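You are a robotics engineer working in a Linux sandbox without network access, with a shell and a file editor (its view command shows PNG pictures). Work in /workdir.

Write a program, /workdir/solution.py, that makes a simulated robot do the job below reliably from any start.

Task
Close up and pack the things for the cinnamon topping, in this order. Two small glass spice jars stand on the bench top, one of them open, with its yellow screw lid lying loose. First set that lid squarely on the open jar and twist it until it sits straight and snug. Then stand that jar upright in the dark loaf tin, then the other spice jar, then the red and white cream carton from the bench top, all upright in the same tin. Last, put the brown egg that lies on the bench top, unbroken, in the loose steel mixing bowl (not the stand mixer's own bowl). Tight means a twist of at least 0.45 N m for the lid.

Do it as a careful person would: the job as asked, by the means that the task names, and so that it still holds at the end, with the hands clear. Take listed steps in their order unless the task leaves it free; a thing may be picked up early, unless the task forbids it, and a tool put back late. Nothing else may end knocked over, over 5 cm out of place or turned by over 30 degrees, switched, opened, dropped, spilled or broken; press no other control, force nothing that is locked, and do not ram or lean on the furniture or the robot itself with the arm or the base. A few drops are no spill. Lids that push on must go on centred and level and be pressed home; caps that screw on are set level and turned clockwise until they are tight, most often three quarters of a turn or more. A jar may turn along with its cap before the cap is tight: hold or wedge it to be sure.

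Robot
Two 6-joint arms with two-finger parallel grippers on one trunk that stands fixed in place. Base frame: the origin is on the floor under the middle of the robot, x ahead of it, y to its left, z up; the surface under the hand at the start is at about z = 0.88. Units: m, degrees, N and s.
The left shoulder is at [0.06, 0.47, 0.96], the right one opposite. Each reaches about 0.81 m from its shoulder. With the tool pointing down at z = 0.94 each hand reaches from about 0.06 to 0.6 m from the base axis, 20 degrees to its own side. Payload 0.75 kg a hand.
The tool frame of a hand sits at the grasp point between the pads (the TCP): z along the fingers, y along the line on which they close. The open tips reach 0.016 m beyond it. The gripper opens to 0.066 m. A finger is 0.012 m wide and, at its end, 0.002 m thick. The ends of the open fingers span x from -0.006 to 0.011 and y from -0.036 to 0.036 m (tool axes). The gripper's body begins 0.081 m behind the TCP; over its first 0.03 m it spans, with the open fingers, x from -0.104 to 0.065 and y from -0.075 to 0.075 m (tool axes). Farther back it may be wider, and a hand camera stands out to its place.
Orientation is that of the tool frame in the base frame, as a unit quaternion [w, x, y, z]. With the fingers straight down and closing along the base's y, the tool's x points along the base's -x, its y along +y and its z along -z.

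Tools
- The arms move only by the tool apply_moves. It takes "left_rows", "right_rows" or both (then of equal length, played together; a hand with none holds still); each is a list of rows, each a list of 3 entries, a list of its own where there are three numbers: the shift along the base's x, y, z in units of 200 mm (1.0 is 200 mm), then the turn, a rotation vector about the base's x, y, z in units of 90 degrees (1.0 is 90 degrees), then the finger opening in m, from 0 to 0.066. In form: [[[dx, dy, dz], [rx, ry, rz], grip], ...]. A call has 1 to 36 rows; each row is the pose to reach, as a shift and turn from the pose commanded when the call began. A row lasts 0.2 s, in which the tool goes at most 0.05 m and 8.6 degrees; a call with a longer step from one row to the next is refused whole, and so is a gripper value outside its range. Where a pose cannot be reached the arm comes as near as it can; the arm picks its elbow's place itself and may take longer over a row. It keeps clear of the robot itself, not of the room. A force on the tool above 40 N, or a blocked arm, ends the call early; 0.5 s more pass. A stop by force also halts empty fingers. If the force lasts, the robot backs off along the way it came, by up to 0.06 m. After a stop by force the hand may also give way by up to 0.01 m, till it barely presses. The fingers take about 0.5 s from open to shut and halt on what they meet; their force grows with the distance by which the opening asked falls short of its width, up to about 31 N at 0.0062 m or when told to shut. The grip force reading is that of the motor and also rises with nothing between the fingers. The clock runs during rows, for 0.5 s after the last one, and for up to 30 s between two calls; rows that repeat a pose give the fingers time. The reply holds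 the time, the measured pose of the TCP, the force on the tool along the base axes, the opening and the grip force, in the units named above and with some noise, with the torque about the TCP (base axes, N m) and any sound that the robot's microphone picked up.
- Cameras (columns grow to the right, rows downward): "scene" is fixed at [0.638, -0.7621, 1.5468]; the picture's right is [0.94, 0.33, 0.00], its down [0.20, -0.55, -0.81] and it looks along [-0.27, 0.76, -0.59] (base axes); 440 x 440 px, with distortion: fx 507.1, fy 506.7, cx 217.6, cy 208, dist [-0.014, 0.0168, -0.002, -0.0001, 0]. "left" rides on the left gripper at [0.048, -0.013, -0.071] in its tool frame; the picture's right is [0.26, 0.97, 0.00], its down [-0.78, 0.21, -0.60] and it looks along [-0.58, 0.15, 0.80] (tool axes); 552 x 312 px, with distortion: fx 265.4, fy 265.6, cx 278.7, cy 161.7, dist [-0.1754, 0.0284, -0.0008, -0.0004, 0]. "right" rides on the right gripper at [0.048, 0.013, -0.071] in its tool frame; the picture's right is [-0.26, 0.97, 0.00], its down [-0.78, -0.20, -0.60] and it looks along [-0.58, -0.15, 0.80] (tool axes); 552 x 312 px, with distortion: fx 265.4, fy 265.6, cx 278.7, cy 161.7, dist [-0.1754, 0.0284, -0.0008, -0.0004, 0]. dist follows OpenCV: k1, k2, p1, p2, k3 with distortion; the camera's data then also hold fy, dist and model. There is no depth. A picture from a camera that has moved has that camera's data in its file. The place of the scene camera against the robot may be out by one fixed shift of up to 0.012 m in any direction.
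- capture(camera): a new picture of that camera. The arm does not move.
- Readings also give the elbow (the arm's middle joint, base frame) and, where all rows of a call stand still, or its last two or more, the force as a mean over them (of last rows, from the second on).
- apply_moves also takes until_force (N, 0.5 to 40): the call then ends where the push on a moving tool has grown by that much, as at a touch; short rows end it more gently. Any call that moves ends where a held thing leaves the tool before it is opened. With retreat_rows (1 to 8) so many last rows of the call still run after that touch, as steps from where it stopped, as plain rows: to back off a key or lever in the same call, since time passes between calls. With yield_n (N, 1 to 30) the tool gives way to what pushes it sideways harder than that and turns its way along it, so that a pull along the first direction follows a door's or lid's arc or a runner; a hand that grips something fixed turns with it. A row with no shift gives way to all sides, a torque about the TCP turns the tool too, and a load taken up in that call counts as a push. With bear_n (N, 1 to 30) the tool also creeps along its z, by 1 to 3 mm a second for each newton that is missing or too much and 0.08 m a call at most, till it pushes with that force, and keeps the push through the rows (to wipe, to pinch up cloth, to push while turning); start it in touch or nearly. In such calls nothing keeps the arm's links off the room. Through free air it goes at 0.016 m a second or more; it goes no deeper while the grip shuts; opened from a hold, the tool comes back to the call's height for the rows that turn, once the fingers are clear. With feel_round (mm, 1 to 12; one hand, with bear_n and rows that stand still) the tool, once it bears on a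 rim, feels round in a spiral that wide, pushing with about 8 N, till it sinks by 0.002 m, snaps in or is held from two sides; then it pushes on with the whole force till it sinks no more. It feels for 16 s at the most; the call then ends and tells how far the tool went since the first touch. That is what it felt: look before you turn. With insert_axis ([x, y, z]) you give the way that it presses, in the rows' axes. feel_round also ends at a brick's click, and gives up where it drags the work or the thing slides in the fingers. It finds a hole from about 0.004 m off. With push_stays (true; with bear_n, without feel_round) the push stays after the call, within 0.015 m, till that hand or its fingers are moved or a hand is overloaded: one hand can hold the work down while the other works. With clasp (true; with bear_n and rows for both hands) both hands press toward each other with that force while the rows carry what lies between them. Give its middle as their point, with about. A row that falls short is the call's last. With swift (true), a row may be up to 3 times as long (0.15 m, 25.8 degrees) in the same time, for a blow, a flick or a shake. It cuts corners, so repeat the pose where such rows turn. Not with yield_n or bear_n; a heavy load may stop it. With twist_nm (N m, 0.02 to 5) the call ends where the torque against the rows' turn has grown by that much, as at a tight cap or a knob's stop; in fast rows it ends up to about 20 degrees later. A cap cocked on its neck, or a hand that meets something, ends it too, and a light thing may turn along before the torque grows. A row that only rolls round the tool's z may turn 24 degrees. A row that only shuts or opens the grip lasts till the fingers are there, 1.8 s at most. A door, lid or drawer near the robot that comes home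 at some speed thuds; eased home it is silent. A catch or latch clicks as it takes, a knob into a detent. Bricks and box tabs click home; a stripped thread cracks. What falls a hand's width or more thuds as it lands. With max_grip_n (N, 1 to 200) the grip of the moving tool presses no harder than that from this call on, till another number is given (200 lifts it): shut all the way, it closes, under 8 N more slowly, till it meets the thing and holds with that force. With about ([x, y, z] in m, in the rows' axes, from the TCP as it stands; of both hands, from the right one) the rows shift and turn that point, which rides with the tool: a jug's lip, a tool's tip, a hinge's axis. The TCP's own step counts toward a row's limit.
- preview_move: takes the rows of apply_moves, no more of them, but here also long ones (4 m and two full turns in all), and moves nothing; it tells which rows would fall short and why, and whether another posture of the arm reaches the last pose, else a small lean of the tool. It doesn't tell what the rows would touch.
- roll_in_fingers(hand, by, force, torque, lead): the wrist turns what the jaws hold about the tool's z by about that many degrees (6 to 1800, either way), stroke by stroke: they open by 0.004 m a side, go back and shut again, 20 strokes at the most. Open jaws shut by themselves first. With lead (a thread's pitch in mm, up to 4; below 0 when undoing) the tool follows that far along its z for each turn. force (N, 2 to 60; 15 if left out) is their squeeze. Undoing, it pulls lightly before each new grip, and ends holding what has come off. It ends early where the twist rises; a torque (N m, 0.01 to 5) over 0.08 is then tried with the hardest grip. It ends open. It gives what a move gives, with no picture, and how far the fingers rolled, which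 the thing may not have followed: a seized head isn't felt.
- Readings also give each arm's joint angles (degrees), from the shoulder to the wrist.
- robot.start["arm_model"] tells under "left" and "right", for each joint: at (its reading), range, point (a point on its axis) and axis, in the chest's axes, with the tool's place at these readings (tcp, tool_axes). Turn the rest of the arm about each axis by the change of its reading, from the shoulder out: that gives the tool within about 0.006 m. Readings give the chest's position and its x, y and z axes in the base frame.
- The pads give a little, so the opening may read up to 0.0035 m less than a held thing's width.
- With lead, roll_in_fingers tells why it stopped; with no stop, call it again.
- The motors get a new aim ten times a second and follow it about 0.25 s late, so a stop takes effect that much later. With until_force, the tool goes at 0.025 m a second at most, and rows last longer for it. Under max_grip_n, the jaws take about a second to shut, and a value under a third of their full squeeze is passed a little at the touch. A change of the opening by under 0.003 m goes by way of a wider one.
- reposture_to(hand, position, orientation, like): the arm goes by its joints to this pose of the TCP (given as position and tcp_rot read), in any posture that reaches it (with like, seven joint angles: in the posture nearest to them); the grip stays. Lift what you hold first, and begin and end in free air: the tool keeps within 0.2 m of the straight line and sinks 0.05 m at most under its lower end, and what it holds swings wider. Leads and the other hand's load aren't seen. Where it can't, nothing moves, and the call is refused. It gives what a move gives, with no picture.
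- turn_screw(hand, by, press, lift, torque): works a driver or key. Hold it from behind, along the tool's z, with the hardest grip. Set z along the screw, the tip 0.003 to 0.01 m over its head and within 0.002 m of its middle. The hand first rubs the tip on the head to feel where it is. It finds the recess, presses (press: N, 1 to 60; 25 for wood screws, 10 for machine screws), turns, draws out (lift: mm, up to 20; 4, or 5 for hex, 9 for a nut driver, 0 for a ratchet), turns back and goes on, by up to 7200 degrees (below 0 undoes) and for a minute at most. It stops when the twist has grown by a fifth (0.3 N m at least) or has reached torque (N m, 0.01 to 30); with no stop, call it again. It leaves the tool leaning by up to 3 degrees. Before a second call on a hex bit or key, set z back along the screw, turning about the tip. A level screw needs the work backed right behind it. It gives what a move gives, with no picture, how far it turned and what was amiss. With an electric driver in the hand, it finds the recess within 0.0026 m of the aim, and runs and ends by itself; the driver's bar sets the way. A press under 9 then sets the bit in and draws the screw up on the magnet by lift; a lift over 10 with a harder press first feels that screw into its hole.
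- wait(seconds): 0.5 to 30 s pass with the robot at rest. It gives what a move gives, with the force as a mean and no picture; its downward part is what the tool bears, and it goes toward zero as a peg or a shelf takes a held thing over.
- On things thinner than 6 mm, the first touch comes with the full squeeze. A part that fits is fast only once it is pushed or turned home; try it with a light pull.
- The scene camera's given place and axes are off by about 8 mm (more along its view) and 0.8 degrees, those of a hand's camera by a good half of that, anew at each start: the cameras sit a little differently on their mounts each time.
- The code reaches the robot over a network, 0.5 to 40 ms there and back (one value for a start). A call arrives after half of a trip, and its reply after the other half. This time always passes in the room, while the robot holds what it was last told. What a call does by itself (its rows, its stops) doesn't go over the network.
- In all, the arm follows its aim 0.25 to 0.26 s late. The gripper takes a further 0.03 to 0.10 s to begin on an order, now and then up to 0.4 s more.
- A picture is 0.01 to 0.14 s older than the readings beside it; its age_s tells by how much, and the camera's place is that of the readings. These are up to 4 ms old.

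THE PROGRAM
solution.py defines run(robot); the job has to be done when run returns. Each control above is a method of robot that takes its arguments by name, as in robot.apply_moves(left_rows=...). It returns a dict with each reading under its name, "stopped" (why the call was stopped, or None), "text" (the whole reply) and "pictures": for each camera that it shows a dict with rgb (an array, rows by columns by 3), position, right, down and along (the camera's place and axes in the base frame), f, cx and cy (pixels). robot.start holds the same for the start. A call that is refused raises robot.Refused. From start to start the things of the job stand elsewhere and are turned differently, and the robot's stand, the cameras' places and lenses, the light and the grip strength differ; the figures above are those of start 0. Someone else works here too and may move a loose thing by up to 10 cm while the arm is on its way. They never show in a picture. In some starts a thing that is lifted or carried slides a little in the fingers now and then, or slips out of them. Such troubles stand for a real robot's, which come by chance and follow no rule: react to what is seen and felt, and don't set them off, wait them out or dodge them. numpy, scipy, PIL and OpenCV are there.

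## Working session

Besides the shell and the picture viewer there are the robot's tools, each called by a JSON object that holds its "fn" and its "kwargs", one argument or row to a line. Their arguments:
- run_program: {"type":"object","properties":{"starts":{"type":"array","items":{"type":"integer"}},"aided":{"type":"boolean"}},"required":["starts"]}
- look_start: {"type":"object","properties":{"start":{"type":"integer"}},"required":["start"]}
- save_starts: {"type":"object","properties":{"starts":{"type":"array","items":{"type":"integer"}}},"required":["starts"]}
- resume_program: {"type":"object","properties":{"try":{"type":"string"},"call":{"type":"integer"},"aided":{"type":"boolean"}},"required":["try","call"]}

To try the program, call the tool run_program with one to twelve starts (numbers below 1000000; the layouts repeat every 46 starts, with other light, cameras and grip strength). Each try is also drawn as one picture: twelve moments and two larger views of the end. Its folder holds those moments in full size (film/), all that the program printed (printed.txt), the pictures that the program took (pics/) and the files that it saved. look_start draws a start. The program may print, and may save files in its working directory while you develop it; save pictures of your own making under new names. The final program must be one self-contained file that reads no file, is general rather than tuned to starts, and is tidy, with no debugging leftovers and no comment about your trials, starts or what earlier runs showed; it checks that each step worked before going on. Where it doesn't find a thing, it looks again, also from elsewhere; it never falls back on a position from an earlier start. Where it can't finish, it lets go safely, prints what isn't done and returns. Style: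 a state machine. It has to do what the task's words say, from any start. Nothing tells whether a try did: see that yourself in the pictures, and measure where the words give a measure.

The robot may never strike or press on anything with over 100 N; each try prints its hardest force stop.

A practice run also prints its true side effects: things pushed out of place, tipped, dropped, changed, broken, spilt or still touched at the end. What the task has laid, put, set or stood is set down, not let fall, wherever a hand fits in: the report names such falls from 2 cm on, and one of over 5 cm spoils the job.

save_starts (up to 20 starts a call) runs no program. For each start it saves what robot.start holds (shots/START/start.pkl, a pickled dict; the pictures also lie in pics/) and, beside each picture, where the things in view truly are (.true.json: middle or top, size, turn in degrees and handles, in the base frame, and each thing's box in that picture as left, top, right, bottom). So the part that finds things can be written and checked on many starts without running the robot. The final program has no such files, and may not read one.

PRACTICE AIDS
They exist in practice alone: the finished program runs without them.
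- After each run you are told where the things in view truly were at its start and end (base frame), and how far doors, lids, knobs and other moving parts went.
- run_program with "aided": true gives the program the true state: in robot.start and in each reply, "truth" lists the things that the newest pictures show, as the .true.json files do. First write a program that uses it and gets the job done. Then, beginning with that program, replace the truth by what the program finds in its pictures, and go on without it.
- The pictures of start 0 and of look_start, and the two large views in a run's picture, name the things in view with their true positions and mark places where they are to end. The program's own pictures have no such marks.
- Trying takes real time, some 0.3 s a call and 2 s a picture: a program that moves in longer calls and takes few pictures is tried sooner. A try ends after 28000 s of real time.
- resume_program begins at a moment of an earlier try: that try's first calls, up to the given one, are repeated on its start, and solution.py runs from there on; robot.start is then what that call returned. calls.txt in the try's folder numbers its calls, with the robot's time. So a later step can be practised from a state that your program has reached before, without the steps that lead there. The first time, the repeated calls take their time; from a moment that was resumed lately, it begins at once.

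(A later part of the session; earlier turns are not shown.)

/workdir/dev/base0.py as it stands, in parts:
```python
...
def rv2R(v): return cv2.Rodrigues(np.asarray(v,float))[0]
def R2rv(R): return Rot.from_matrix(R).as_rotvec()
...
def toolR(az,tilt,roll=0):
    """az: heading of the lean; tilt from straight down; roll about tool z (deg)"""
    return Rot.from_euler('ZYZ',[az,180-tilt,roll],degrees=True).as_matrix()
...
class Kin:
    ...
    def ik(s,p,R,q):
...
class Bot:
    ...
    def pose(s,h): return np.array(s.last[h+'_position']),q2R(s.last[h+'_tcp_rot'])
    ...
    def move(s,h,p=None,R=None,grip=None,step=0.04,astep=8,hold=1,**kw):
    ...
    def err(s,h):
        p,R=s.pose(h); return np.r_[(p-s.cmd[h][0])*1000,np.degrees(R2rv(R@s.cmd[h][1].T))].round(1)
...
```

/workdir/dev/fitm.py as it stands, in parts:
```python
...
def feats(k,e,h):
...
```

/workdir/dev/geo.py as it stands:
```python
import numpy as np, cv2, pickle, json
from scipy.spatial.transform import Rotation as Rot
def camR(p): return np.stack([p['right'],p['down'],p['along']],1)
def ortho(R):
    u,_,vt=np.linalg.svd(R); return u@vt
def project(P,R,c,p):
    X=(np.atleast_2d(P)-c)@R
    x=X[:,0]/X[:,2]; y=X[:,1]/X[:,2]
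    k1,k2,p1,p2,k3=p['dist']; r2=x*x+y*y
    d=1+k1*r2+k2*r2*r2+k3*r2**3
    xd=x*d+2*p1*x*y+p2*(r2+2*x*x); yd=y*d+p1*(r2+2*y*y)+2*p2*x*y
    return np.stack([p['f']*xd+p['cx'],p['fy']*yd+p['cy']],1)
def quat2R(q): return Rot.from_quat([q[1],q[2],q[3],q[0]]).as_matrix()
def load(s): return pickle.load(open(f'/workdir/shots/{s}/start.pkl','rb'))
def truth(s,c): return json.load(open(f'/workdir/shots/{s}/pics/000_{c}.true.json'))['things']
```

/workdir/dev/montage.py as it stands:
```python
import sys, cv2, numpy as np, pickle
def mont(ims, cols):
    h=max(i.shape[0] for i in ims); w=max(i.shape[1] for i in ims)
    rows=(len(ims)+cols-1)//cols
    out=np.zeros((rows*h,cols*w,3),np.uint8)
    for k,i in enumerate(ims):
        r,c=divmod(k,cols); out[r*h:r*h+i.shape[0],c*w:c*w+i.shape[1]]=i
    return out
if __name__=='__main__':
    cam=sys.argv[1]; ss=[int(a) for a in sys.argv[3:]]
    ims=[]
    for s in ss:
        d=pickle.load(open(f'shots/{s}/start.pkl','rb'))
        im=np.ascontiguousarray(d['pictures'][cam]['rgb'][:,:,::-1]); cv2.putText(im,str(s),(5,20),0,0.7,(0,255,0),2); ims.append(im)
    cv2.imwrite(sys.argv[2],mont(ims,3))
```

View /workdir/dev/m2.png

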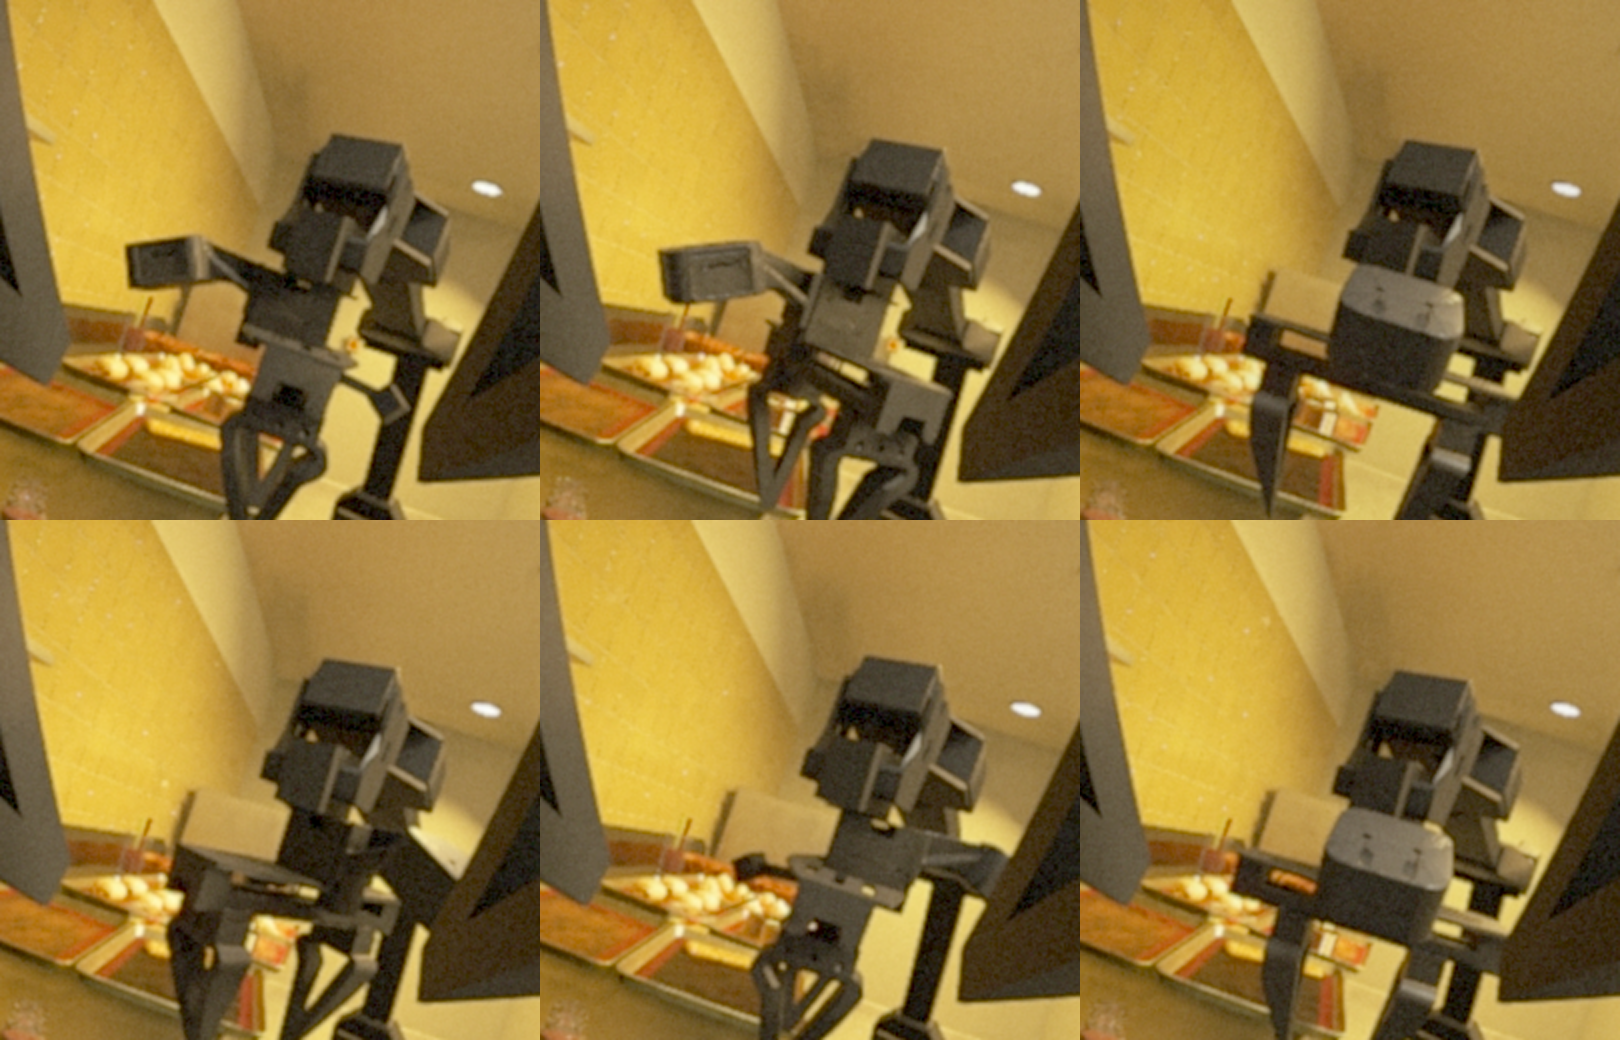

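View /workdir/dev/m1.png

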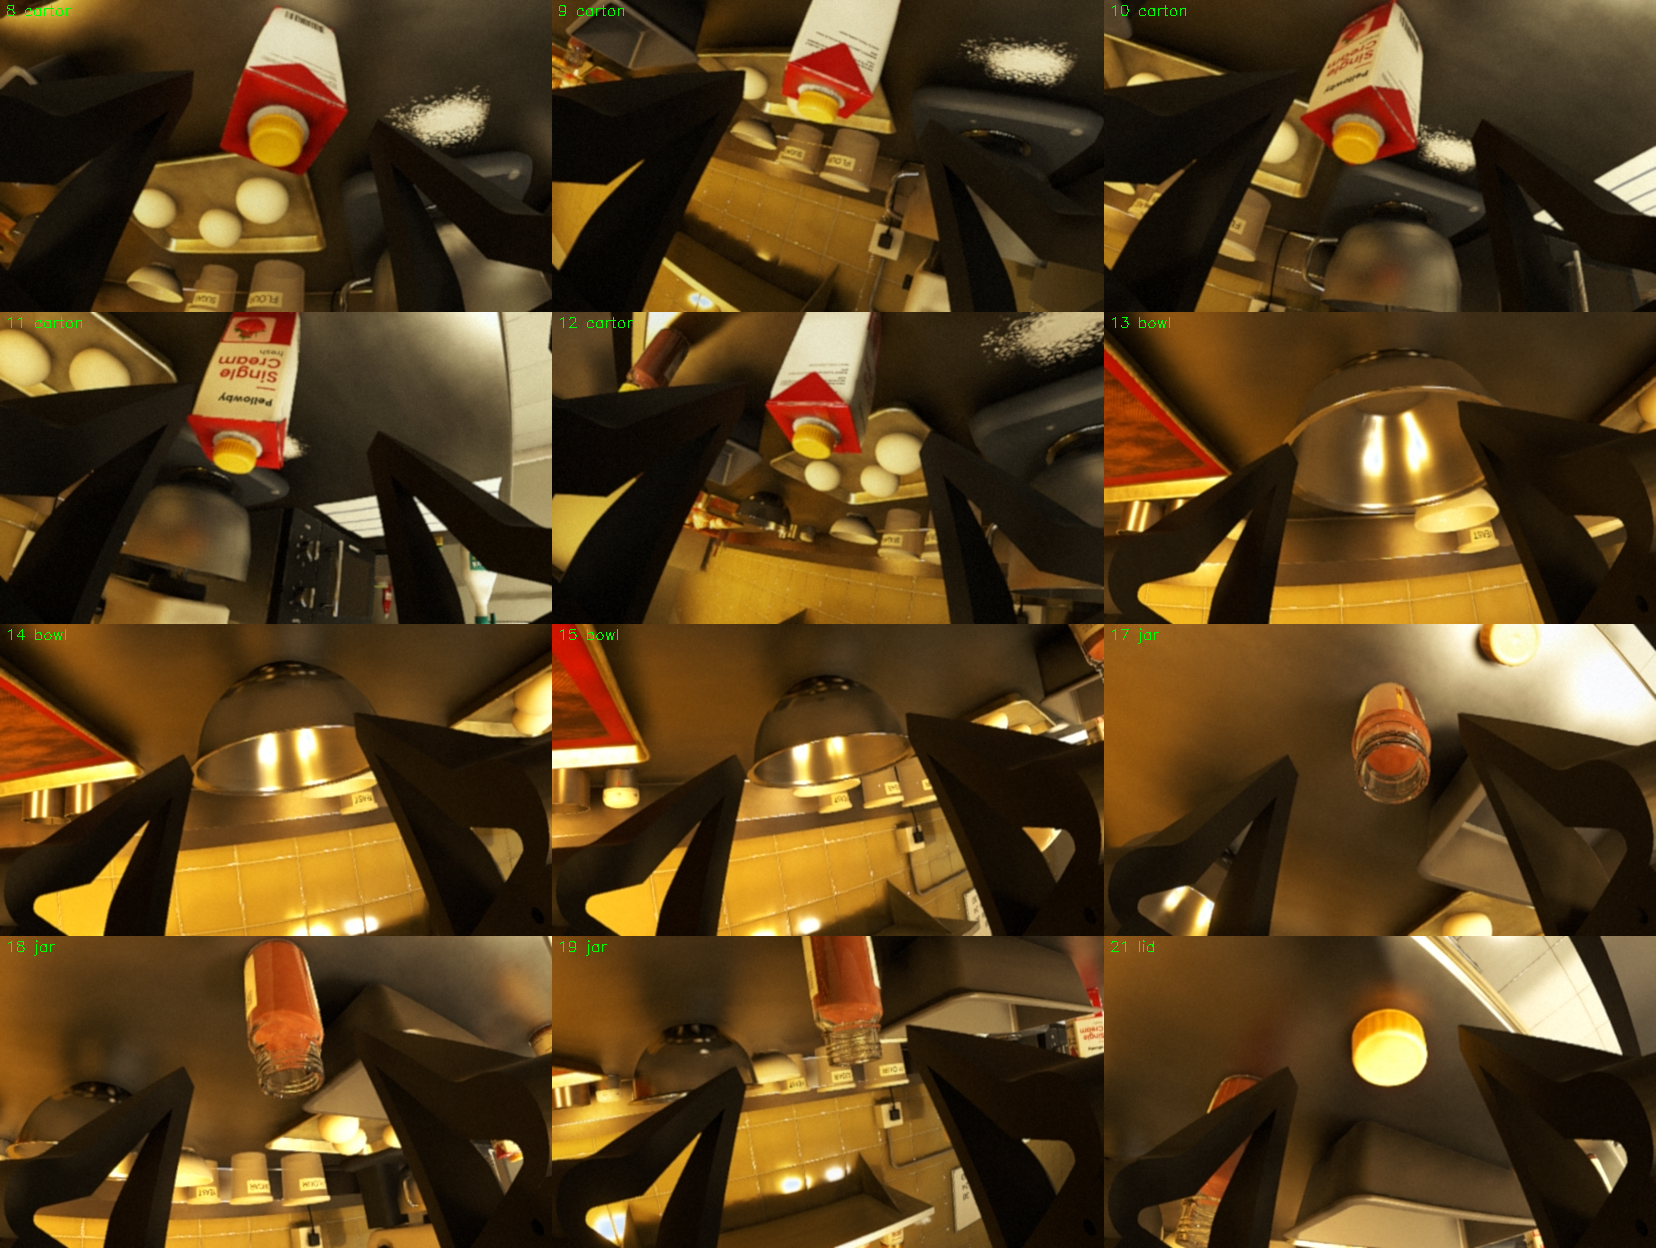

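```bash
cd /workdir/dev; cat > lag.py <<'E'
from fitm import *
for run in ['004_start0','004_start3','004_start7']:
    D=pickle.load(open(f'../runs/{run}/log.pkl','rb')); L=D['log']
    for h in('left','right'):
        k=Kin(D['start']['arm_model'][h],np.array(D['start']['chest position']))
        rows=[];prev=None
        for e in L:
            if e['cam']!=h: continue
            q,Jm,tau,Rt,lag,dp,dr=feats(k,e,h)
            pc,Rc=e['cmd'][h]
            if prev is not None:
                rv=R2rv(Rc@prev[1].T); qa,_=k.ik(pc,Rc,q); qb,_=k.ik(pc+(prev[0]-pc)*0.1,rv2R(-rv*0.1)@Rc,qa)
                rows.append((np.degrees(lag),np.degrees(qa-qb),tau))
            prev=(pc,Rc)
        lag,dq,tau=[np.array(a) for a in zip(*rows)]
        o=[]
        for j in range(6):
            ok=np.abs(dq[:,j])>0.3
            A=np.stack([np.sign(dq[ok,j]),np.ones(ok.sum())],1); x=np.linalg.lstsq(A,lag[ok,j],rcond=None)[0]
            o.append(f"j{j} d={x[0]:.2f} b={x[1]:.2f} r={np.std(lag[ok,j]-A@x):.2f}")
        print(run,h,' | '.join(o))
for a,b,c in zip(lag[:14],dq,tau): print(a,b,c)
E
python3 lag.py
```

```text
004_start0 left j0 d=0.03 b=-0.05 r=0.39 | j1 d=0.70 b=-0.44 r=0.41 | j2 d=0.43 b=-0.27 r=0.48 | j3 d=-0.07 b=-0.05 r=0.47 | j4 d=0.12 b=0.03 r=0.43 | j5 d=0.03 b=-0.15 r=0.37
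004_start0 right j0 d=-0.15 b=0.50 r=0.51 | j1 d=0.71 b=-0.16 r=0.48 | j2 d=0.54 b=0.27 r=0.59 | j3 d=0.05 b=-0.83 r=0.59 | j4 d=0.38 b=-0.74 r=0.80 | j5 d=0.11 b=0.56 r=0.69
004_start3 left j0 d=0.10 b=0.89 r=0.65 | j1 d=0.86 b=-0.55 r=0.88 | j2 d=0.30 b=1.12 r=1.07 | j3 d=0.15 b=-0.91 r=0.73 | j4 d=0.12 b=-1.73 r=1.10 | j5 d=0.42 b=0.64 r=0.71
004_start3 right j0 d=-0.08 b=0.67 r=0.49 | j1 d=0.56 b=-0.30 r=0.54 | j2 d=0.33 b=0.48 r=0.81 | j3 d=-0.03 b=-1.02 r=0.58 | j4 d=0.17 b=-1.08 r=0.96 | j5 d=-0.03 b=0.74 r=0.74
004_start7 left j0 d=-0.04 b=-0.05 r=0.38 | j1 d=0.78 b=-0.53 r=0.49 | j2 d=0.58 b=-0.43 r=0.60 | j3 d=0.06 b=-0.18 r=0.52 | j4 d=0.23 b=0.14 r=0.45 | j5 d=0.02 b=0.05 r=0.35
004_start7 right j0 d=-0.16 b=0.45 r=0.46 | j1 d=0.68 b=-0.15 r=0.47 | j2 d=0.57 b=0.08 r=0.62 | j3 d=0.05 b=-0.61 r=0.45 | j4 d=0.31 b=-0.66 r=0.68 | j5 d=0.03 b=0.52 r=0.53
[-0.49  0.47 -0.71 -0.05  0.28 -0.52] [-0.28  0.4  -0.08  0.83  0.04 -0.79] [0.   6.38 4.65 0.01 0.16 0.01]
[-0.01 -0.89  0.96 -0.28 -0.69  0.69] [ 3.36 -0.43  1.6  -3.48 -0.15  4.42] [ 0.    4.9   4.78  0.51  0.2  -0.  ]
[ 0.9   1.06 -0.83 -0.21 -0.26  0.9 ] [-4.32  0.59 -0.8   2.45  1.05 -1.84] [0.   4.1  4.81 0.1  0.27 0.01]
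[ 1.16 -0.05  0.03 -0.32 -1.78  0.42] [ -4.3    2.56  -0.91   2.2    4.26 -13.1 ] [ 0.    3.16  4.54 -0.68 -0.04  0.  ]
[-0.89  0.86 -0.92  1.29 -0.45 -0.28] [ 3.    6.61 -9.32 -0.17  7.1  12.34] [0.   4.9  4.55 0.37 0.21 0.03]
[ 0.59  0.24 -0.46 -1.01 -0.39  0.33] [ -2.02   3.25  -2.81  -0.66   1.7  -11.7 ] [ 0.    7.06  4.64 -0.08  0.11  0.  ]
[ 0.74 -0.95 -0.1  -0.57  0.1   1.1 ] [ 3.12 -0.61 -0.49 -1.96  1.13  5.17] [ 0.    5.3   4.64  0.22  0.24 -0.01]
[ 0.24 -0.06  0.17 -0.47 -0.02  0.05] [-0.79  2.9  -5.31  1.1   3.75 -1.06] [0.   6.92 3.9  0.   0.08 0.  ]
[ 0.37 -1.45  0.77 -0.65 -1.85  0.39] [-2.06 -0.12  2.51  0.6  -2.86 -8.29] [ 0.    6.32  4.63 -0.11  0.08 -0.  ]
[ 0.39  0.93 -1.64 -0.01  0.79  0.56] [ 0.12  3.11 -5.64  1.99  3.42 10.61] [ 0.    8.54  4.17 -0.05 -0.09  0.  ]
[ 0.23 -0.95 -0.23 -0.16 -0.12  0.27] [ 1.98 -0.78  0.36 -1.35 -0.76  1.31] [ 0.    7.49  4.34  0.11  0.11 -0.  ]
[ 0.05 -1.03  0.94 -0.08 -0.5   0.11] [-2.24 -1.22  1.49  0.21 -0.11 -1.18] [ 0.    5.52  4.47  0.07  0.11 -0.  ]
[ 0.78 -1.32  0.87 -1.06 -1.42  1.01] [ -1.38  -0.07   1.22   2.35  -1.48 -10.31] [ 0.    4.91  4.84 -0.23  0.3  -0.01]
[ 0.34  0.61 -1.16 -0.85  0.04  0.08] [ 1.2   2.84 -4.08 -0.01  2.97  3.2 ] [ 0.    7.18  4.55 -0.05  0.1   0.  ]
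```

```bash
cd /workdir; cat > dev/exp/hyst.py <<'E'
def run(robot):
    b=Bot(robot); f=open('out.txt','w'); h='right'
    def note(tag):
        p,R=b.pose(h); print(tag,((p-P0)*1000).round(1),b.err(h),b.last[h+'_joint angles'],np.round(b.last[h+'_wrist_force']),file=f)
    P0=np.array([0.31,-0.1,1.03]); R0=toolR(0,0)
    b.move(h,P0,R0,hold=2); note('arrive')
    for i in range(3): b.move(h,hold=0); note('zero')
    b.last=robot.wait(seconds=3); note('wait')
    for ax in range(3):
        for d in (2,4,6,8,6,4,2,0,-2,-4,-6,-8,-4,0):
            b.move(h,P0+np.eye(3)[ax]*d/1000,R0,hold=0); note(f'ax{ax} {d}')
    for rep in range(3):
        T=P0+[[0.0,0.0,0.03],[0.03,-0.02,0],[0,0,0]][rep]
        b.move(h,T,R0,hold=1)
        for i in range(6):
            p,R=b.pose(h); print('servo',((p-T)*1000).round(1),np.degrees(R2rv(R@R0.T)).round(2),b.err(h),file=f)
            b.move(h,b.cmd[h][0]+T-p,R0@R.T@b.cmd[h][1],hold=0)
    f.close()
E
cat dev/base0.py dev/exp/hyst.py > solution.py
```

```text
(no output)
```

{"fn": "run_program", "kwargs": {
  "starts": [3],
  "aided": true
}}

```text
start 3: the program ran to its end; ended at 54 s after 68 calls; force stops 0; side effects: none; picture: runs/006_start3/film.png
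truly, at the start (base frame, m): spice jar middle [0.462, -0.124, 0.93], turned -93.0 degrees; tin top [0.49, 0.05, 0.884], turned -90.0 degrees; spice jar middle [0.342, 0.222, 0.93], turned -71.0 degrees; single cream carton middle [0.444, 0.397, 0.946], turned 5.0 degrees; egg middle [0.366, -0.208, 0.9], turned -123.0 degrees; lid middle [0.342, 0.222, 0.974], turned -71.0 degrees; lid middle [0.36, -0.07, 0.889], turned -90.0 degrees; loaf tin middle [0.49, 0.05, 0.915], turned -90.0 degrees
truly, at the end (base frame, m): spice jar middle [0.462, -0.124, 0.93], turned -93.0 degrees; tin top [0.49, 0.05, 0.884], turned -90.0 degrees; spice jar middle [0.342, 0.222, 0.93], turned -71.0 degrees; single cream carton middle [0.444, 0.397, 0.946], turned 5.0 degrees; egg middle [0.366, -0.208, 0.9], turned -123.0 degrees; lid middle [0.36, -0.07, 0.889], turned -90.0 degrees; lid middle [0.342, 0.222, 0.974], turned -71.0 degrees; loaf tin middle [0.49, 0.05, 0.915], turned -90.0 degrees; steel mixing bowl middle [0.651, -0.229, 0.927], turned -131.0 degrees; top steel cabinet drawer middle [0.564, -0.005, 0.745], slid to 0.0 (shut 0.0, open 0.475); raw bun middle [0.666, 0.13, 0.902]
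truly, parts that move: top steel cabinet drawer slides from 0 (shut) to 475 (open) mm: 0 at the start, 0 to 0 on the way, 0 at the end
```

```bash
cd /workdir; cat runs/006_start3/out.txt | sed 's/  */ /g; s/, 0.0,/,/'
```

```text
arrive [-1.5 0.5 -6.4] [-1.5 0.5 -6.4 -0.7 0.5 0.1] [56.2, 18.0, 72.7, 0.0, 90.2, 56.0] [10. 16. 7.]
zero [-1.5 0.4 -6.4] [-1.5 0.4 -6.4 -0.7 0.5 0.1] [56.2, 17.9, 72.8, 0.0, 90.2, 56.0] [ 9. 15. 6.]
zero [-1.5 0.3 -6.5] [-1.5 0.3 -6.5 -0.8 0.5 0.1] [56.1, 17.9, 72.8, 0.0, 90.2, 56.0] [10. 14. 6.]
zero [-1.5 0.2 -6.5] [-1.5 0.2 -6.5 -0.8 0.5 0.1] [56.1, 17.9, 72.8, 0.0, 90.2, 56.0] [ 9. 15. 4.]
wait [-1.6 -0.3 -6.3] [-1.6 -0.3 -6.3 -0.8 0.5 0.1] [56.1, 17.8, 72.9, 0.0, 90.1, 56.0] [ 7. 11. 2.]
ax0 2 [-0.6 -1. -6.4] [-2.6 -1. -6.4 -0.7 0.3 0.1] [55.9, 17.8, 73.0, 0.0, 90.1, 55.8] [4. 8. 2.]
ax0 4 [ 1. -2.1 -6.2] [-3. -2.1 -6.2 -0.7 0.3 0.1] [55.7, 17.8, 72.9, 0.0, 90.1, 55.6] [-4. -4. -6.]
ax0 6 [ 3.1 -2.7 -5.8] [-2.9 -2.7 -5.8 -0.6 0.5 0.1] [55.4, 17.8, 72.8, 0.0, 90.1, 55.3] [-7. -9. -7.]
ax0 8 [ 4.9 -2.8 -3.6] [-3.1 -2.8 -3.6 -0.3 0.3 0.1] [55.2, 17.8, 72.4, 0.1, 90.2, 55.0] [ -8. -10. -8.]
ax0 6 [ 5.1 -2.9 -3.4] [-0.9 -2.9 -3.4 -0.2 0.5 0.1] [55.1, 17.8, 72.4, 0.2, 90.3, 55.0] [-4. -4. -5.]
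ax0 4 [ 4.9 -2.7 -3.3] [ 0.9 -2.7 -3.3 -0.2 0.5 0.1] [55.1, 17.8, 72.3, 0.2, 90.3, 55.0] [4. 4. 1.]
ax0 2 [ 3.2 -2.6 -4.5] [ 1.2 -2.6 -4.5 -0.3 0.5 0.1] [55.4, 17.8, 72.6, 0.2, 90.2, 55.2] [ 9. 12. 6.]
ax0 0 [ 1.5 -1.8 -5.3] [ 1.5 -1.8 -5.3 -0.5 0.5 0.1] [55.6, 17.8, 72.8, 0.2, 90.1, 55.4] [11. 14. 6.]
ax0 -2 [-0.8 -1.5 -7.4] [ 1.2 -1.5 -7.4 -0.7 0.7 0.1] [55.8, 17.8, 73.2, 0.2, 90.0, 55.7] [10. 13. 4.]
ax0 -4 [-2.4 -1.3 -8.3] [ 1.6 -1.3 -8.3 -0.8 0.8 0.2] [56.0, 17.7, 73.4, 0.2, 90.0, 55.8] [13. 17. 6.]
ax0 -6 [-4.2 -1.3 -8.4] [ 1.8 -1.3 -8.4 -0.9 0.8 0.2] [56.2, 17.5, 73.7, 0.2, 89.9, 56.0] [13. 18. 5.]
ax0 -8 [-6.4 -1.1 -8.1] [ 1.6 -1.1 -8.1 -0.9 0.8 0.2] [56.4, 17.3, 74.0, 0.2, 89.8, 56.2] [13. 18. 6.]
ax0 -4 [-6.3 -1.3 -8.1] [-2.3 -1.3 -8.1 -0.9 0.8 0.2] [56.4, 17.3, 74.0, 0.2, 89.8, 56.2] [ 3. 6. -2.]
ax0 0 [-3.2 -3.3 -7.7] [-3.2 -3.3 -7.7 -0.8 0.8 0.1] [56.0, 17.3, 74.0, 0.2, 89.8, 55.8] [-4. -4. -7.]
ax1 2 [-1.5 -1.8 -4.2] [-1.5 -3.8 -4.2 -0.3 0.5 0.1] [55.9, 17.3, 73.3, 0.2, 89.9, 55.8] [ -7. -10. -8.]
ax1 4 [-1.1 -0.9 -2.3] [-1.1 -4.9 -2.3 -0.1 0.3 0.1] [55.9, 17.3, 72.9, 0.2, 90.0, 55.8] [ -8. -12. -9.]
ax1 6 [-1. 0.9 0.6] [-1. -5.1 0.6 0.3 0.1 0.1] [56.0, 17.3, 72.4, 0.2, 90.2, 55.9] [-10. -16. -9.]
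ax1 8 [-1. 2.7 2.1] [-1. -5.3 2.1 0.3 0. 0.2] [56.2, 17.5, 71.8, 0.2, 90.4, 55.9] [-10. -16. -8.]
ax1 6 [-0.9 2.9 2.2] [-0.9 -3.1 2.2 0.3 0. 0.2] [56.2, 17.5, 71.7, 0.2, 90.4, 55.9] [-3. -5. -2.]
ax1 4 [-1. 2.9 2.1] [-1. -1.1 2.1 0.3 0. 0.2] [56.2, 17.6, 71.7, 0.2, 90.4, 55.9] [4. 7. 6.]
ax1 2 [-1.7 1.1 -1.6] [-1.7 -0.9 -1.6 -0. 0.3 0.1] [56.1, 17.5, 72.4, 0.2, 90.2, 55.9] [ 7. 12. 6.]
ax1 0 [-1.6 0.1 -3.1] [-1.6 0.1 -3.1 -0.2 0.3 0.1] [56.0, 17.5, 72.7, 0.2, 90.2, 55.9] [ 8. 13. 6.]
ax1 -2 [-1.1 -2.2 -5.8] [-1.1 -0.2 -5.8 -0.5 0.6 0.1] [55.8, 17.5, 73.3, 0.2, 90.0, 55.7] [10. 16. 6.]
ax1 -4 [-1.3 -3.6 -8.3] [-1.3 0.4 -8.3 -0.8 0.8 -0. ] [55.7, 17.5, 73.8, 0.2, 89.8, 55.6] [12. 18. 5.]
ax1 -6 [-1.4 -6.1 -8.6] [-1.4 -0.1 -8.6 -0.9 0.8 -0. ] [55.5, 17.1, 74.5, 0.2, 89.7, 55.5] [11. 19. 5.]
ax1 -8 [-1.3 -7.6 -8.3] [-1.3 0.4 -8.3 -0.9 0.8 -0. ] [55.4, 16.8, 74.8, 0.2, 89.6, 55.3] [11. 18. 6.]
ax1 -4 [-1.3 -7.6 -8.1] [-1.3 -3.6 -8.1 -0.8 0.8 -0. ] [55.4, 16.8, 74.8, 0.2, 89.6, 55.3] [-3. -4. -7.]
ax1 0 [-0.6 -5. -3.7] [-0.6 -5. -3.7 -0.2 0.3 0.1] [55.6, 16.8, 73.9, 0.3, 89.7, 55.4] [ -7. -12. -8.]
ax2 2 [-0.8 -4.3 -1.2] [-0.8 -4.3 -3.2 -0.1 0.3 0.1] [55.6, 16.8, 73.5, 0.3, 90.0, 55.5] [ -7. -12. -8.]
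ax2 4 [-0.9 -4.1 0.5] [-0.9 -4.1 -3.5 -0.1 0.3 0.1] [55.6, 16.8, 73.1, 0.3, 90.4, 55.5] [ -7. -11. -9.]
ax2 6 [-0.9 -4.2 2.7] [-0.9 -4.2 -3.3 -0.1 0.3 0.1] [55.6, 16.8, 72.7, 0.3, 90.8, 55.5] [ -7. -12. -10.]
ax2 8 [-0.9 -4.1 4.7] [-0.9 -4.1 -3.3 -0.2 0.3 0.1] [55.7, 16.8, 72.3, 0.3, 91.2, 55.5] [ -8. -12. -9.]
ax2 6 [-0.9 -4. 4.8] [-0.9 -4. -1.2 -0.1 0.3 0.1] [55.7, 16.8, 72.3, 0.3, 91.2, 55.5] [-4. -6. -4.]
ax2 4 [-0.7 -3.4 4.9] [-0.7 -3.4 0.9 -0. 0.2 0.2] [55.7, 16.8, 72.3, 0.3, 91.0, 55.5] [1. 0. 2.]
ax2 2 [-0.1 -2.3 3.4] [-0.1 -2.3 1.4 0.3 0.1 0.2] [55.7, 16.8, 72.6, 0.3, 90.4, 55.5] [6. 8. 7.]
ax2 0 [-0.1 -2.8 1.6] [-0.1 -2.8 1.6 0.3 0.1 0.2] [55.7, 16.8, 72.9, 0.3, 90.1, 55.5] [6. 8. 7.]
ax2 -2 [ 0. -2.6 -0.5] [ 0. -2.6 1.5 0.2 0.1 0.2] [55.7, 16.8, 73.3, 0.3, 89.8, 55.5] [6. 9. 7.]
ax2 -4 [-0.1 -2.6 -2.3] [-0.1 -2.6 1.7 0.2 0.1 0.1] [55.7, 16.8, 73.7, 0.3, 89.4, 55.5] [7. 9. 7.]
ax2 -6 [-0.2 -2.8 -4.9] [-0.2 -2.8 1.1 0.2 0.1 0.1] [55.7, 16.8, 74.2, 0.3, 88.9, 55.5] [6. 9. 7.]
ax2 -8 [-0.1 -2.5 -6.4] [-0.1 -2.5 1.6 0.3 0.1 0.1] [55.7, 16.8, 74.4, 0.3, 88.5, 55.5] [6. 7. 7.]
ax2 -4 [-0.8 -3.2 -6.7] [-0.8 -3.2 -2.7 0.1 0.2 0.2] [55.7, 16.8, 74.5, 0.3, 88.8, 55.5] [-5. -7. -5.]
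ax2 0 [-1.3 -4.1 -3.4] [-1.3 -4.1 -3.4 -0.1 0.3 0.2] [55.7, 16.8, 73.8, 0.3, 89.7, 55.5] [ -7. -12. -8.]
servo [-1. -3.5 0.8] [0.34 0. 0.23] [-1. -3.5 0.8 0.3 0. 0.2]
servo [ 0.6 -1. 0.9] [ 0.23 0.11 -0.34] [-0.4 -4.5 1.7 0.6 0.1 -0.1]
servo [-0.4 0.5 0.8] [-0.23 -0.23 0.11] [-0.8 -4. 2.5 0.3 -0.1 0. ]
servo [-1.2 1.8 0.7] [ 0.11 -0.23 0.23] [-2. -2.2 3.2 0.5 -0.3 0.2]
servo [-0.4 0.3 0.7] [0. 0.11 0. ] [-2.4 -1.9 3.9 0.5 -0.2 0.2]
servo [0.6 0.1 0.6] [ 0. 0.11 -0.23] [-1.8 -1.8 4.5 0.5 -0.1 -0. ]
servo [-1.2 -0.3 -3.1] [-0.23 0.34 -0.11] [-1.2 -0.3 -3.1 -0.2 0.3 -0.1]
servo [ 0.2 -1.1 -3.1] [-0.11 0.34 -0.11] [-1. -1.4 -6.2 -0.3 0.7 -0.2]
servo [ 0.3 -1.4 -3. ] [-0.23 0.34 0.11] [-0.7 -2.8 -9.2 -0.6 1. -0.1]
servo [-0.1 -0.1 -0.1] [-0.11 0. 0.23] [-0.8 -2.9 -9.3 -0.7 1. 0.1]
servo [0. 0.1 0.4] [-0. 0. 0.23] [-0.8 -2.8 -8.9 -0.7 1. 0.3]
servo [0.4 0.1 0.5] [ 0. -0.11 -0.34] [-0.4 -2.7 -8.4 -0.7 0.9 0. ]
servo [ 0.6 -1.6 -5.4] [-0.46 0.46 -0.11] [ 0.6 -1.6 -5.4 -0.5 0.5 -0.1]
servo [-0.9 -0.4 -5.2] [-0.46 0.46 -0. ] [ -0.3 -2. -10.6 -0.9 0.9 -0.1]
servo [-0.5 0.2 -2.6] [-0.46 0.23 -0. ] [ -0.8 -1.8 -13.2 -1.4 1.1 -0.1]
servo [-0.9 0.3 0.8] [ 0. -0.11 0. ] [ -1.7 -1.5 -12.4 -1.4 1. -0.1]
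servo [-0.6 0.6 1.3] [ 0.23 -0.23 0. ] [ -2.3 -0.9 -11.1 -1.1 0.8 -0.1]
servo [ 0.5 -0.1 1.8] [ 0.34 -0.11 0. ] [-1.8 -1. -9.3 -0.8 0.7 -0.1]
```

```bash
mkdir -p /workdir/src; cd /workdir/src; cat > p1_base.py <<'E'
"""Cap the open spice jar, pack both jars and the cream carton in the loaf tin, put the egg in the bowl.

The program first calibrates both arms from their own cameras, then finds the things by fitting their
known shapes to the pictures, and works through the job as a state machine in which every state
checks its result. All poses are true poses in the base frame unless they are called "read".
"""
import itertools

import cv2
import numpy as np
from scipy.ndimage import map_coordinates
from scipy.spatial.transform import Rotation

HANDS = ("left", "right")
UP = np.array([0.0, 0.0, 1.0])
BENCH = 0.88
OPEN = 0.066


# ---------------------------------------------------------------------------------------------
# Geometry: a pose is a 4 x 4 matrix
# ---------------------------------------------------------------------------------------------

def turn(vector):
    return cv2.Rodrigues(np.asarray(vector, float))[0]


def turn_vector(matrix):
    return Rotation.from_matrix(matrix).as_rotvec()


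def make_pose(position, axes=None):
    pose = np.eye(4)
    pose[:3, 3] = position
    if axes is not None:
        pose[:3, :3] = axes
    return pose


def nearest_rotation(matrix):
    u, _, vt = np.linalg.svd(matrix)
    return u @ vt


def tool_axes(heading, lean, roll=0.0):
    """Fingers leaning from straight down toward a heading, the hand camera on the trailing side."""
    return Rotation.from_euler("ZYZ", [heading, 180.0 - lean, roll], degrees=True).as_matrix()


def apply(pose, points):
    return np.asarray(points) @ pose[:3, :3].T + pose[:3, 3]


def shifted(pose, shift):
    return make_pose(pose[:3, 3] + shift, pose[:3, :3])


def difference(goal, pose):
    """The shift and the turn, along and about the base axes, that lead from pose to goal."""
    return goal[:3, 3] - pose[:3, 3], turn_vector(goal[:3, :3] @ pose[:3, :3].T)


def between(start, end, step, step_degrees):
    """Evenly spaced poses after start, up to and with end."""
    shift, rotation = difference(end, start)
    count = int(np.ceil(max(norm(shift) / step, np.degrees(norm(rotation)) / step_degrees, 1e-6)))
    return [make_pose(start[:3, 3] + shift * k / count, turn(rotation * k / count) @ start[:3, :3])
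            for k in range(1, count + 1)]


def norm(vectors):
    return np.linalg.norm(vectors, axis=-1)


def unit(vectors):
    return vectors / np.maximum(norm(vectors), 1e-12)[..., None]


def bearing(vector):
    return np.degrees(np.arctan2(vector[1], vector[0]))


def toward(heading):
    return np.array([np.cos(np.radians(heading)), np.sin(np.radians(heading)), 0.0])


def wrapped(degrees, period=360.0):
    return (degrees + period / 2) % period - period / 2


def ring(radius, height, count=36):
    angles = np.arange(count) * 2 * np.pi / count
    return np.stack([radius * np.cos(angles), radius * np.sin(angles), np.full(count, height)], 1)


# ---------------------------------------------------------------------------------------------
# The model of an arm and of its camera
# ---------------------------------------------------------------------------------------------

class Arm:
    """Kinematics of one arm, with the errors of its joint readings and of its camera's mount."""

    JOINTS = [0, 1, 3, 4, 5, 6]
    ERROR_SPREAD = np.r_[np.radians([0.8, 0.8, 0.8, 1.8, 1.8, 1.8]), [0.003] * 3, np.radians([0.35] * 3)]

    def __init__(self, name, start):
        model, chest = start["arm_model"][name], np.array(start["chest position"])
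        self.name = name
        self.zero = np.radians(model["at"])[self.JOINTS]
        self.limits = np.radians(model["range"])[self.JOINTS] + np.radians([3.0, -3.0])
        self.points = np.array(model["point"])[self.JOINTS] + chest
        self.axes = unit(np.array(model["axis"])[self.JOINTS])
        self.tool = make_pose(model["tcp"] + chest, nearest_rotation(np.array(model["tool_axes"]).T))
        self.shoulder = self.points[1]
        self.errors = np.zeros(12)

    def chain(self, angles):
        """The tool's pose, and the axis and a point of each joint."""
        pose, axes, points = np.eye(4), [], []
        for axis, point, angle in zip(self.axes, self.points, angles - self.zero):
            axes.append(pose[:3, :3] @ axis)
            points.append(apply(pose, point))
            rotation = turn(axis * angle)
            pose = pose @ make_pose(point - rotation @ point, rotation)
        return pose @ self.tool, np.array(axes), np.array(points)

    def forward(self, angles):
        return self.chain(angles)[0]

    def inverse(self, goal, angles):
        """Joint angles for a pose, sought from the given ones; None where it is out of reach."""
        for _ in range(30):
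            pose, axes, points = self.chain(angles)
            shift, rotation = difference(goal, pose)
            miss = np.r_[shift, 0.3 * rotation]
            if norm(miss) < 5e-5:
                return angles
            jacobian = np.vstack([np.cross(axes, pose[:3, 3] - points).T, 0.3 * axes.T])
            step = np.linalg.solve(jacobian.T @ jacobian + 2e-5 * np.eye(6), jacobian.T @ miss)
            angles = np.clip(angles + step * min(1.0, 0.3 / np.abs(step).max()), *self.limits.T)
        return None

    def correction(self, read_angles):
        """What turns a pose that is read at these joint angles into the true one."""
        return self.forward(read_angles + self.errors[:6]) @ np.linalg.inv(self.forward(read_angles))

    def mount_error(self):
        return make_pose(self.errors[6:9], turn(self.errors[9:]))


class View:
    """A picture of a hand camera, with the camera's true pose."""

    def __init__(self, picture, arm, read_angles, opening):
        self.arm, self.read_angles, self.opening = arm, read_angles, opening
        self.rgb = np.asarray(picture["rgb"])
        self.lens = np.array([[picture["f"], 0, picture["cx"]],
                              [0, picture.get("fy", picture["f"]), picture["cy"]], [0, 0, 1]])
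        self.distortion = np.asarray(picture.get("dist", np.zeros(5)), float)
        axes = np.stack([picture["right"], picture["down"], picture["along"]], 1)
        self.read_pose = make_pose(picture["position"], nearest_rotation(axes))
        self.update()

    def update(self):
        self.pose = self.arm.correction(self.read_angles) @ self.read_pose @ self.arm.mount_error()
        self.position = self.pose[:3, 3]
        self.tool = self.arm.forward(self.read_angles + self.arm.errors[:6])

    def project(self, points):
        """Pixels of points; those behind or far beside the camera land outside the picture."""
        local = (np.asarray(points) - self.position) @ self.pose[:3, :3]
        flat = local[..., :2] / np.maximum(local[..., 2:], 1e-4)
        flat = flat * np.minimum(1.0, 2.5 / np.maximum(norm(flat), 1e-9))[..., None]
        x, y = flat[..., 0], flat[..., 1]
        k1, k2, p1, p2, k3 = self.distortion
        r2 = x * x + y * y
        radial = 1 + r2 * (k1 + r2 * (k2 + r2 * k3))
        u = x * radial + 2 * p1 * x * y + p2 * (r2 + 2 * x * x)
        v = y * radial + p1 * (r2 + 2 * y * y) + 2 * p2 * x * y
        return np.stack([u, v], -1) * np.diag(self.lens)[:2] + self.lens[:2, 2]

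    def local_rays(self, pixels):
        flat = cv2.undistortPointsIter(np.asarray(pixels, float).reshape(-1, 1, 2), self.lens, self.distortion,
                                       None, None, (cv2.TERM_CRITERIA_COUNT, 40, 0)).reshape(-1, 2)
        return unit(np.c_[flat, np.ones(len(flat))])

    def at_height(self, pixels, height):
        """Where the rays through these pixels cross a level plane."""
        rays = self.local_rays(pixels) @ self.pose[:3, :3].T
        return self.position + rays * ((height - self.position[2]) / np.minimum(rays[:, 2], -1e-3))[:, None]

    def outline(self, points, margin=0):
        """Mask of what the convex body with these corners covers."""
        edges = [a + (b - a) * f for a, b in itertools.combinations(np.asarray(points), 2)
                 for f in (0.0, 0.25, 0.5, 0.75, 1.0)] if len(points) <= 16 else points
        mask = np.zeros(self.rgb.shape[:2], np.uint8)
        cv2.fillConvexPoly(mask, cv2.convexHull(np.round(self.project(edges)).astype(np.int32)), 1)
        return cv2.dilate(mask, np.ones((2 * margin + 1,) * 2)) > 0

    def finger_mask(self, margin):
        return np.logical_or(*[self.outline(apply(self.tool, finger_corners(side, self.opening)), margin)
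                               for side in (-1, 1)])


def finger_corners(side, opening):
    """The convex hull of a finger, in the tool frame."""
    sections = [(0.016, -0.006, 0.007, 0.002), (-0.045, -0.019, 0.026, 0.020)]
    return np.array([[x, side * (opening / 2 + y), z] for z, x_low, x_high, thickness in sections
                     for x in (x_low, x_high) for y in (0.0, thickness)])
E
cat > p2_calib.py <<'E'


# ---------------------------------------------------------------------------------------------
# Self-calibration: rays to the same spot in two pictures have to meet
# ---------------------------------------------------------------------------------------------

def find_features(view):
    grey = (255 * (cv2.cvtColor(view.rgb, cv2.COLOR_RGB2GRAY) / 255.0) ** 0.6).astype(np.uint8)
    sift = cv2.SIFT_create(900, contrastThreshold=0.02, enable_precise_upscale=True)
    spots, marks = sift.detectAndCompute(grey, (~view.finger_mask(16)).astype(np.uint8))
    if len(spots) < 2:
        return np.zeros((0, 3)), np.zeros((0, 128), np.float32)
    return view.local_rays([spot.pt for spot in spots]), np.sqrt(marks / marks.sum(1, keepdims=True))


def ray_gaps(origin_a, rays_a, origin_b, rays_b):
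    """By what angle each pair of rays fails to meet."""
    base = unit(origin_b - origin_a)
    normal_a, normal_b = np.cross(base, rays_a), np.cross(base, rays_b)
    return (normal_a * rays_b).sum(-1) / np.sqrt((normal_a ** 2).sum(-1) + (normal_b ** 2).sum(-1) + 1e-4)


def match_features(views, features, gate):
    """Pairs of like spots whose rays meet within the gate: both views' numbers and both rays."""
    found = [(np.zeros(0, int), np.zeros(0, int), np.zeros((0, 3)), np.zeros((0, 3)))]
    for i, j in itertools.combinations(range(len(views)), 2):
        (local_a, marks_a), (local_b, marks_b) = features[i], features[j]
        base = views[j].position - views[i].position
        if min(len(local_a), len(local_b)) < 2 or norm(base) < 0.02:
            continue
        rays_a, rays_b = local_a @ views[i].pose[:3, :3].T, local_b @ views[j].pose[:3, :3].T
        normals = np.cross(unit(base), rays_a)
        possible = (np.abs(normals @ rays_b.T) < gate * norm(normals)[:, None]) & (rays_a @ rays_b.T > 0.6)
        distance = np.where(possible, 2 - 2 * marks_a @ marks_b.T, 4.0)
        best = distance.argmin(1)
        first, second = np.partition(distance, 1, axis=1)[:, :2].T
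        good = (first < 0.55 * second) & (first < 0.16) & (distance.argmin(0)[best] == np.arange(len(best)))
        if good.sum() >= 5:
            found.append((np.full(good.sum(), i), np.full(good.sum(), j), local_a[good], local_b[best[good]]))
    return [np.concatenate(part) for part in zip(*found)]


def calibrate(arms, views):
    """Fit the arms' errors to the views. Returns how many pairs of spots agree with the fit."""
    features = [find_features(view) for view in views]
    spread = np.concatenate([arm.ERROR_SPREAD for arm in arms])
    pixel = 1 / views[0].lens[0, 0]

    def gaps(errors):
        for arm, part in zip(arms, np.split(errors, len(arms))):
            arm.errors = part
        for view in views:
            view.update()
        poses = np.array([view.pose for view in views])
        rays_a = np.einsum("nij,nj->ni", poses[index_a, :3, :3], local_a)
        rays_b = np.einsum("nij,nj->ni", poses[index_b, :3, :3], local_b)
        return ray_gaps(poses[index_a, :3, 3], rays_a, poses[index_b, :3, 3], rays_b) / pixel

    errors = np.concatenate([arm.errors for arm in arms])
    for gate, scales in ((0.16, (16, 8, 5, 3, 2, 1.2, 0.8, 0.6)), (0.02, (0.8, 0.6, 0.5, 0.4, 0.4, 0.4))):
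        index_a, index_b, local_a, local_b = match_features(views, features, gate)
        for scale in scales:
            misses = gaps(errors)
            slopes = np.stack([gaps(errors + 1e-3 * step) - misses for step in np.diag(spread)], 1) / 1e-3
            weights = 1 / (1 + (misses / scale) ** 2) / (2 * scale) ** 2
            normal = slopes.T @ (slopes * weights[:, None]) + np.eye(len(errors))
            errors = errors - spread * np.linalg.solve(normal, slopes.T @ (misses * weights) + errors / spread)
        misses = gaps(errors)
    return int((np.abs(misses) < 0.7).sum())
E
cd ../dev; cat > lib.py <<'E'
import glob,pickle,sys,os,time
_src=''.join(open(f).read() for f in sorted(glob.glob('/workdir/src/p[0-9]*.py')))
open('/workdir/dev/_all.py','w').write(_src)
from _all import *
from montage import mont
np.set_printoptions(precision=2,suppress=True,linewidth=200)
def load_old(run):
    D=pickle.load(open(f'/workdir/runs/{run}/log.pkl','rb')); arms={h:Arm(h,D['start']) for h in HANDS}
    V=[View(e['pic'],arms[e['cam']],np.radians(e['read'][e['cam']+'_joint angles'])[Arm.JOINTS],e['read'][e['cam']+'_width']) for e in D['log']]
    return D,arms,V
E
cat > t_cal.py <<'E'
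from lib import *
def probes(arms):
    out=[]
    for h,p,ax in(('right',[.33,-.1,.97],(50,0)),('right',[.49,-.03,.97],(45,45)),('left',[.33,-.1,.93],(-65,60)),('left',[.45,.3,.98],(-20,30)),('left',[.49,.06,.97],(-45,45))):
        a=arms[h]; e=a.errors; a.errors=np.zeros(12); q=a.zero.copy()
        for T in between(a.tool,make_pose(p,tool_axes(*ax)),.03,8): q=a.inverse(T,q)
        a.errors=e; out.append(a.forward(q+e[:6]))
    return out
if __name__=='__main__':
  for run in ['004_start0','004_start3','004_start7']:
    D,arms,V=load_old(run); t=time.time()
    n=calibrate(list(arms.values()),V); print(run,n,time.time()-t); ref=probes(arms); E={h:a.errors.copy() for h,a in arms.items()}
    pickle.dump(E,open(f'err_{run}.pkl','wb'))
    for a in arms.values(): print(np.degrees(a.errors[:6]),a.errors[6:9]*1000,np.degrees(a.errors[9:]))
    rs=np.random.RandomState(0)
    for k in range(4):
        for a in arms.values(): a.errors=np.zeros(12)
        W=[V[i] for i in np.r_[rs.choice(30,9,replace=False),30+rs.choice(30,9,replace=False)]]
        for v in W: v.update()
        t=time.time(); n=calibrate(list(arms.values()),W)
        print(n,round(time.time()-t,1),*[f"{difference(a,b)[0]*1000}{np.degrees(norm(difference(a,b)[1])):.1f}" for a,b in zip(probes(arms),ref)])
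E
python3 t_cal.py
```

```text
004_start0 7175 10.555009126663208
[-0.33 -0.33  0.09  2.31  1.04  4.89] [-2.34  3.63  6.86] [-0.36  0.23 -0.06]
[-0.11 -0.08  0.11 -0.53  1.96 -3.09] [ 4.21 -0.86 -2.22] [-0.16 -0.02 -0.21]
461 2.6 [ 0.3   0.09 -0.51]0.3 [ 0.65 -0.2  -0.89]0.3 [-4.42 -1.65 -0.03]0.4 [-1.79 -2.68 -0.16]0.4 [-3.42 -2.9  -0.05]0.4
629 2.8 [ 0.33 -1.91  1.2 ]0.5 [ 0.91 -2.56  1.27]0.5 [-2.25 -0.58 -3.05]0.4 [-0.61 -1.21 -2.33]0.4 [-1.4 -1.3 -3. ]0.4
904 2.8 [-0.04 -0.29  0.88]0.1 [-0.11 -0.16  1.04]0.1 [3.63 1.42 0.2 ]0.3 [1.43 2.32 0.25]0.2 [2.79 2.48 0.21]0.3
566 2.6 [ 0.13 -1.27  2.11]0.1 [ 0.21 -1.32  2.55]0.2 [-2.88 -2.47 -0.06]0.5 [ 0.04 -2.64  0.41]0.5 [-1.7  -3.14  0.06]0.5
004_start3 8868 11.840523481369019
[-0.36  0.01  0.19 -0.55  1.57  3.28] [ 2.27 -1.15  4.63] [ 0.37 -0.26 -0.36]
[ 0.2  -0.19  0.21  0.85 -0.76  2.47] [ 2.56 -0.84  3.74] [0.49 0.06 0.09]
685 2.6 [-0.19 -0.13  2.24]0.3 [-0.26  0.01  2.87]0.3 [-2.77 -2.49  1.89]0.4 [ 0.13 -2.53  1.63]0.4 [-1.54 -3.03  1.85]0.4
835 2.7 [-0.19  0.1   0.13]0.1 [-0.22  0.18  0.17]0.1 [-0.03 -0.62 -2.1 ]0.3 [ 0.73 -0.22 -1.02]0.3 [ 0.34 -0.52 -1.87]0.3
545 2.6 [ 2.87 -0.64  1.37]0.3 [ 3.53 -1.6   1.33]0.3 [ 0.79 -0.45  1.12]0.4 [1.16 0.46 1.01]0.4 [1.15 0.15 1.08]0.4
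550 2.6 [ 2.7  -0.99  1.56]0.2 [ 3.55 -2.06  1.42]0.3 [-2.25 -1.46 -0.36]0.6 [-0.21 -1.67 -0.08]0.6 [-1.36 -1.99 -0.3 ]0.6
004_start7 8418 11.84461522102356
[ 0.19  0.5   0.05 -1.61  0.2   0.33] [ 1.34  1.89 -5.8 ] [-0.04 -0.07 -0.1 ]
[-0.42  0.28 -0.03  2.97 -0.75 -0.66] [2.87 1.34 1.31] [-0.13 -0.14 -0.18]
690 2.7 [-3.59  1.8  -0.49]0.3 [-4.01  2.87 -0.29]0.4 [3.95 3.02 0.58]0.4 [ 0.18  3.6  -0.09]0.5 [2.45 4.13 0.41]0.5
909 2.7 [ 0.22  0.8  -0.13]0.1 [ 0.39  0.81 -0.41]0.1 [-0.08  0.25 -0.92]0.0 [-0.06  0.13 -0.78]0.0 [ 0.01  0.19 -0.93]0.0
797 2.7 [-0.41  1.1  -0.28]0.5 [-0.69  1.57 -0.33]0.5 [ 5.77  2.77 -0.75]0.6 [ 1.66  4.01 -0.43]0.6 [ 4.09  4.39 -0.67]0.6
664 2.7 [-3.23  1.58  2.3 ]0.5 [-3.7   2.93  2.88]0.5 [2.55 1.02 2.37]0.3 [0.63 1.9  1.74]0.4 [1.71 1.95 2.29]0.3
```

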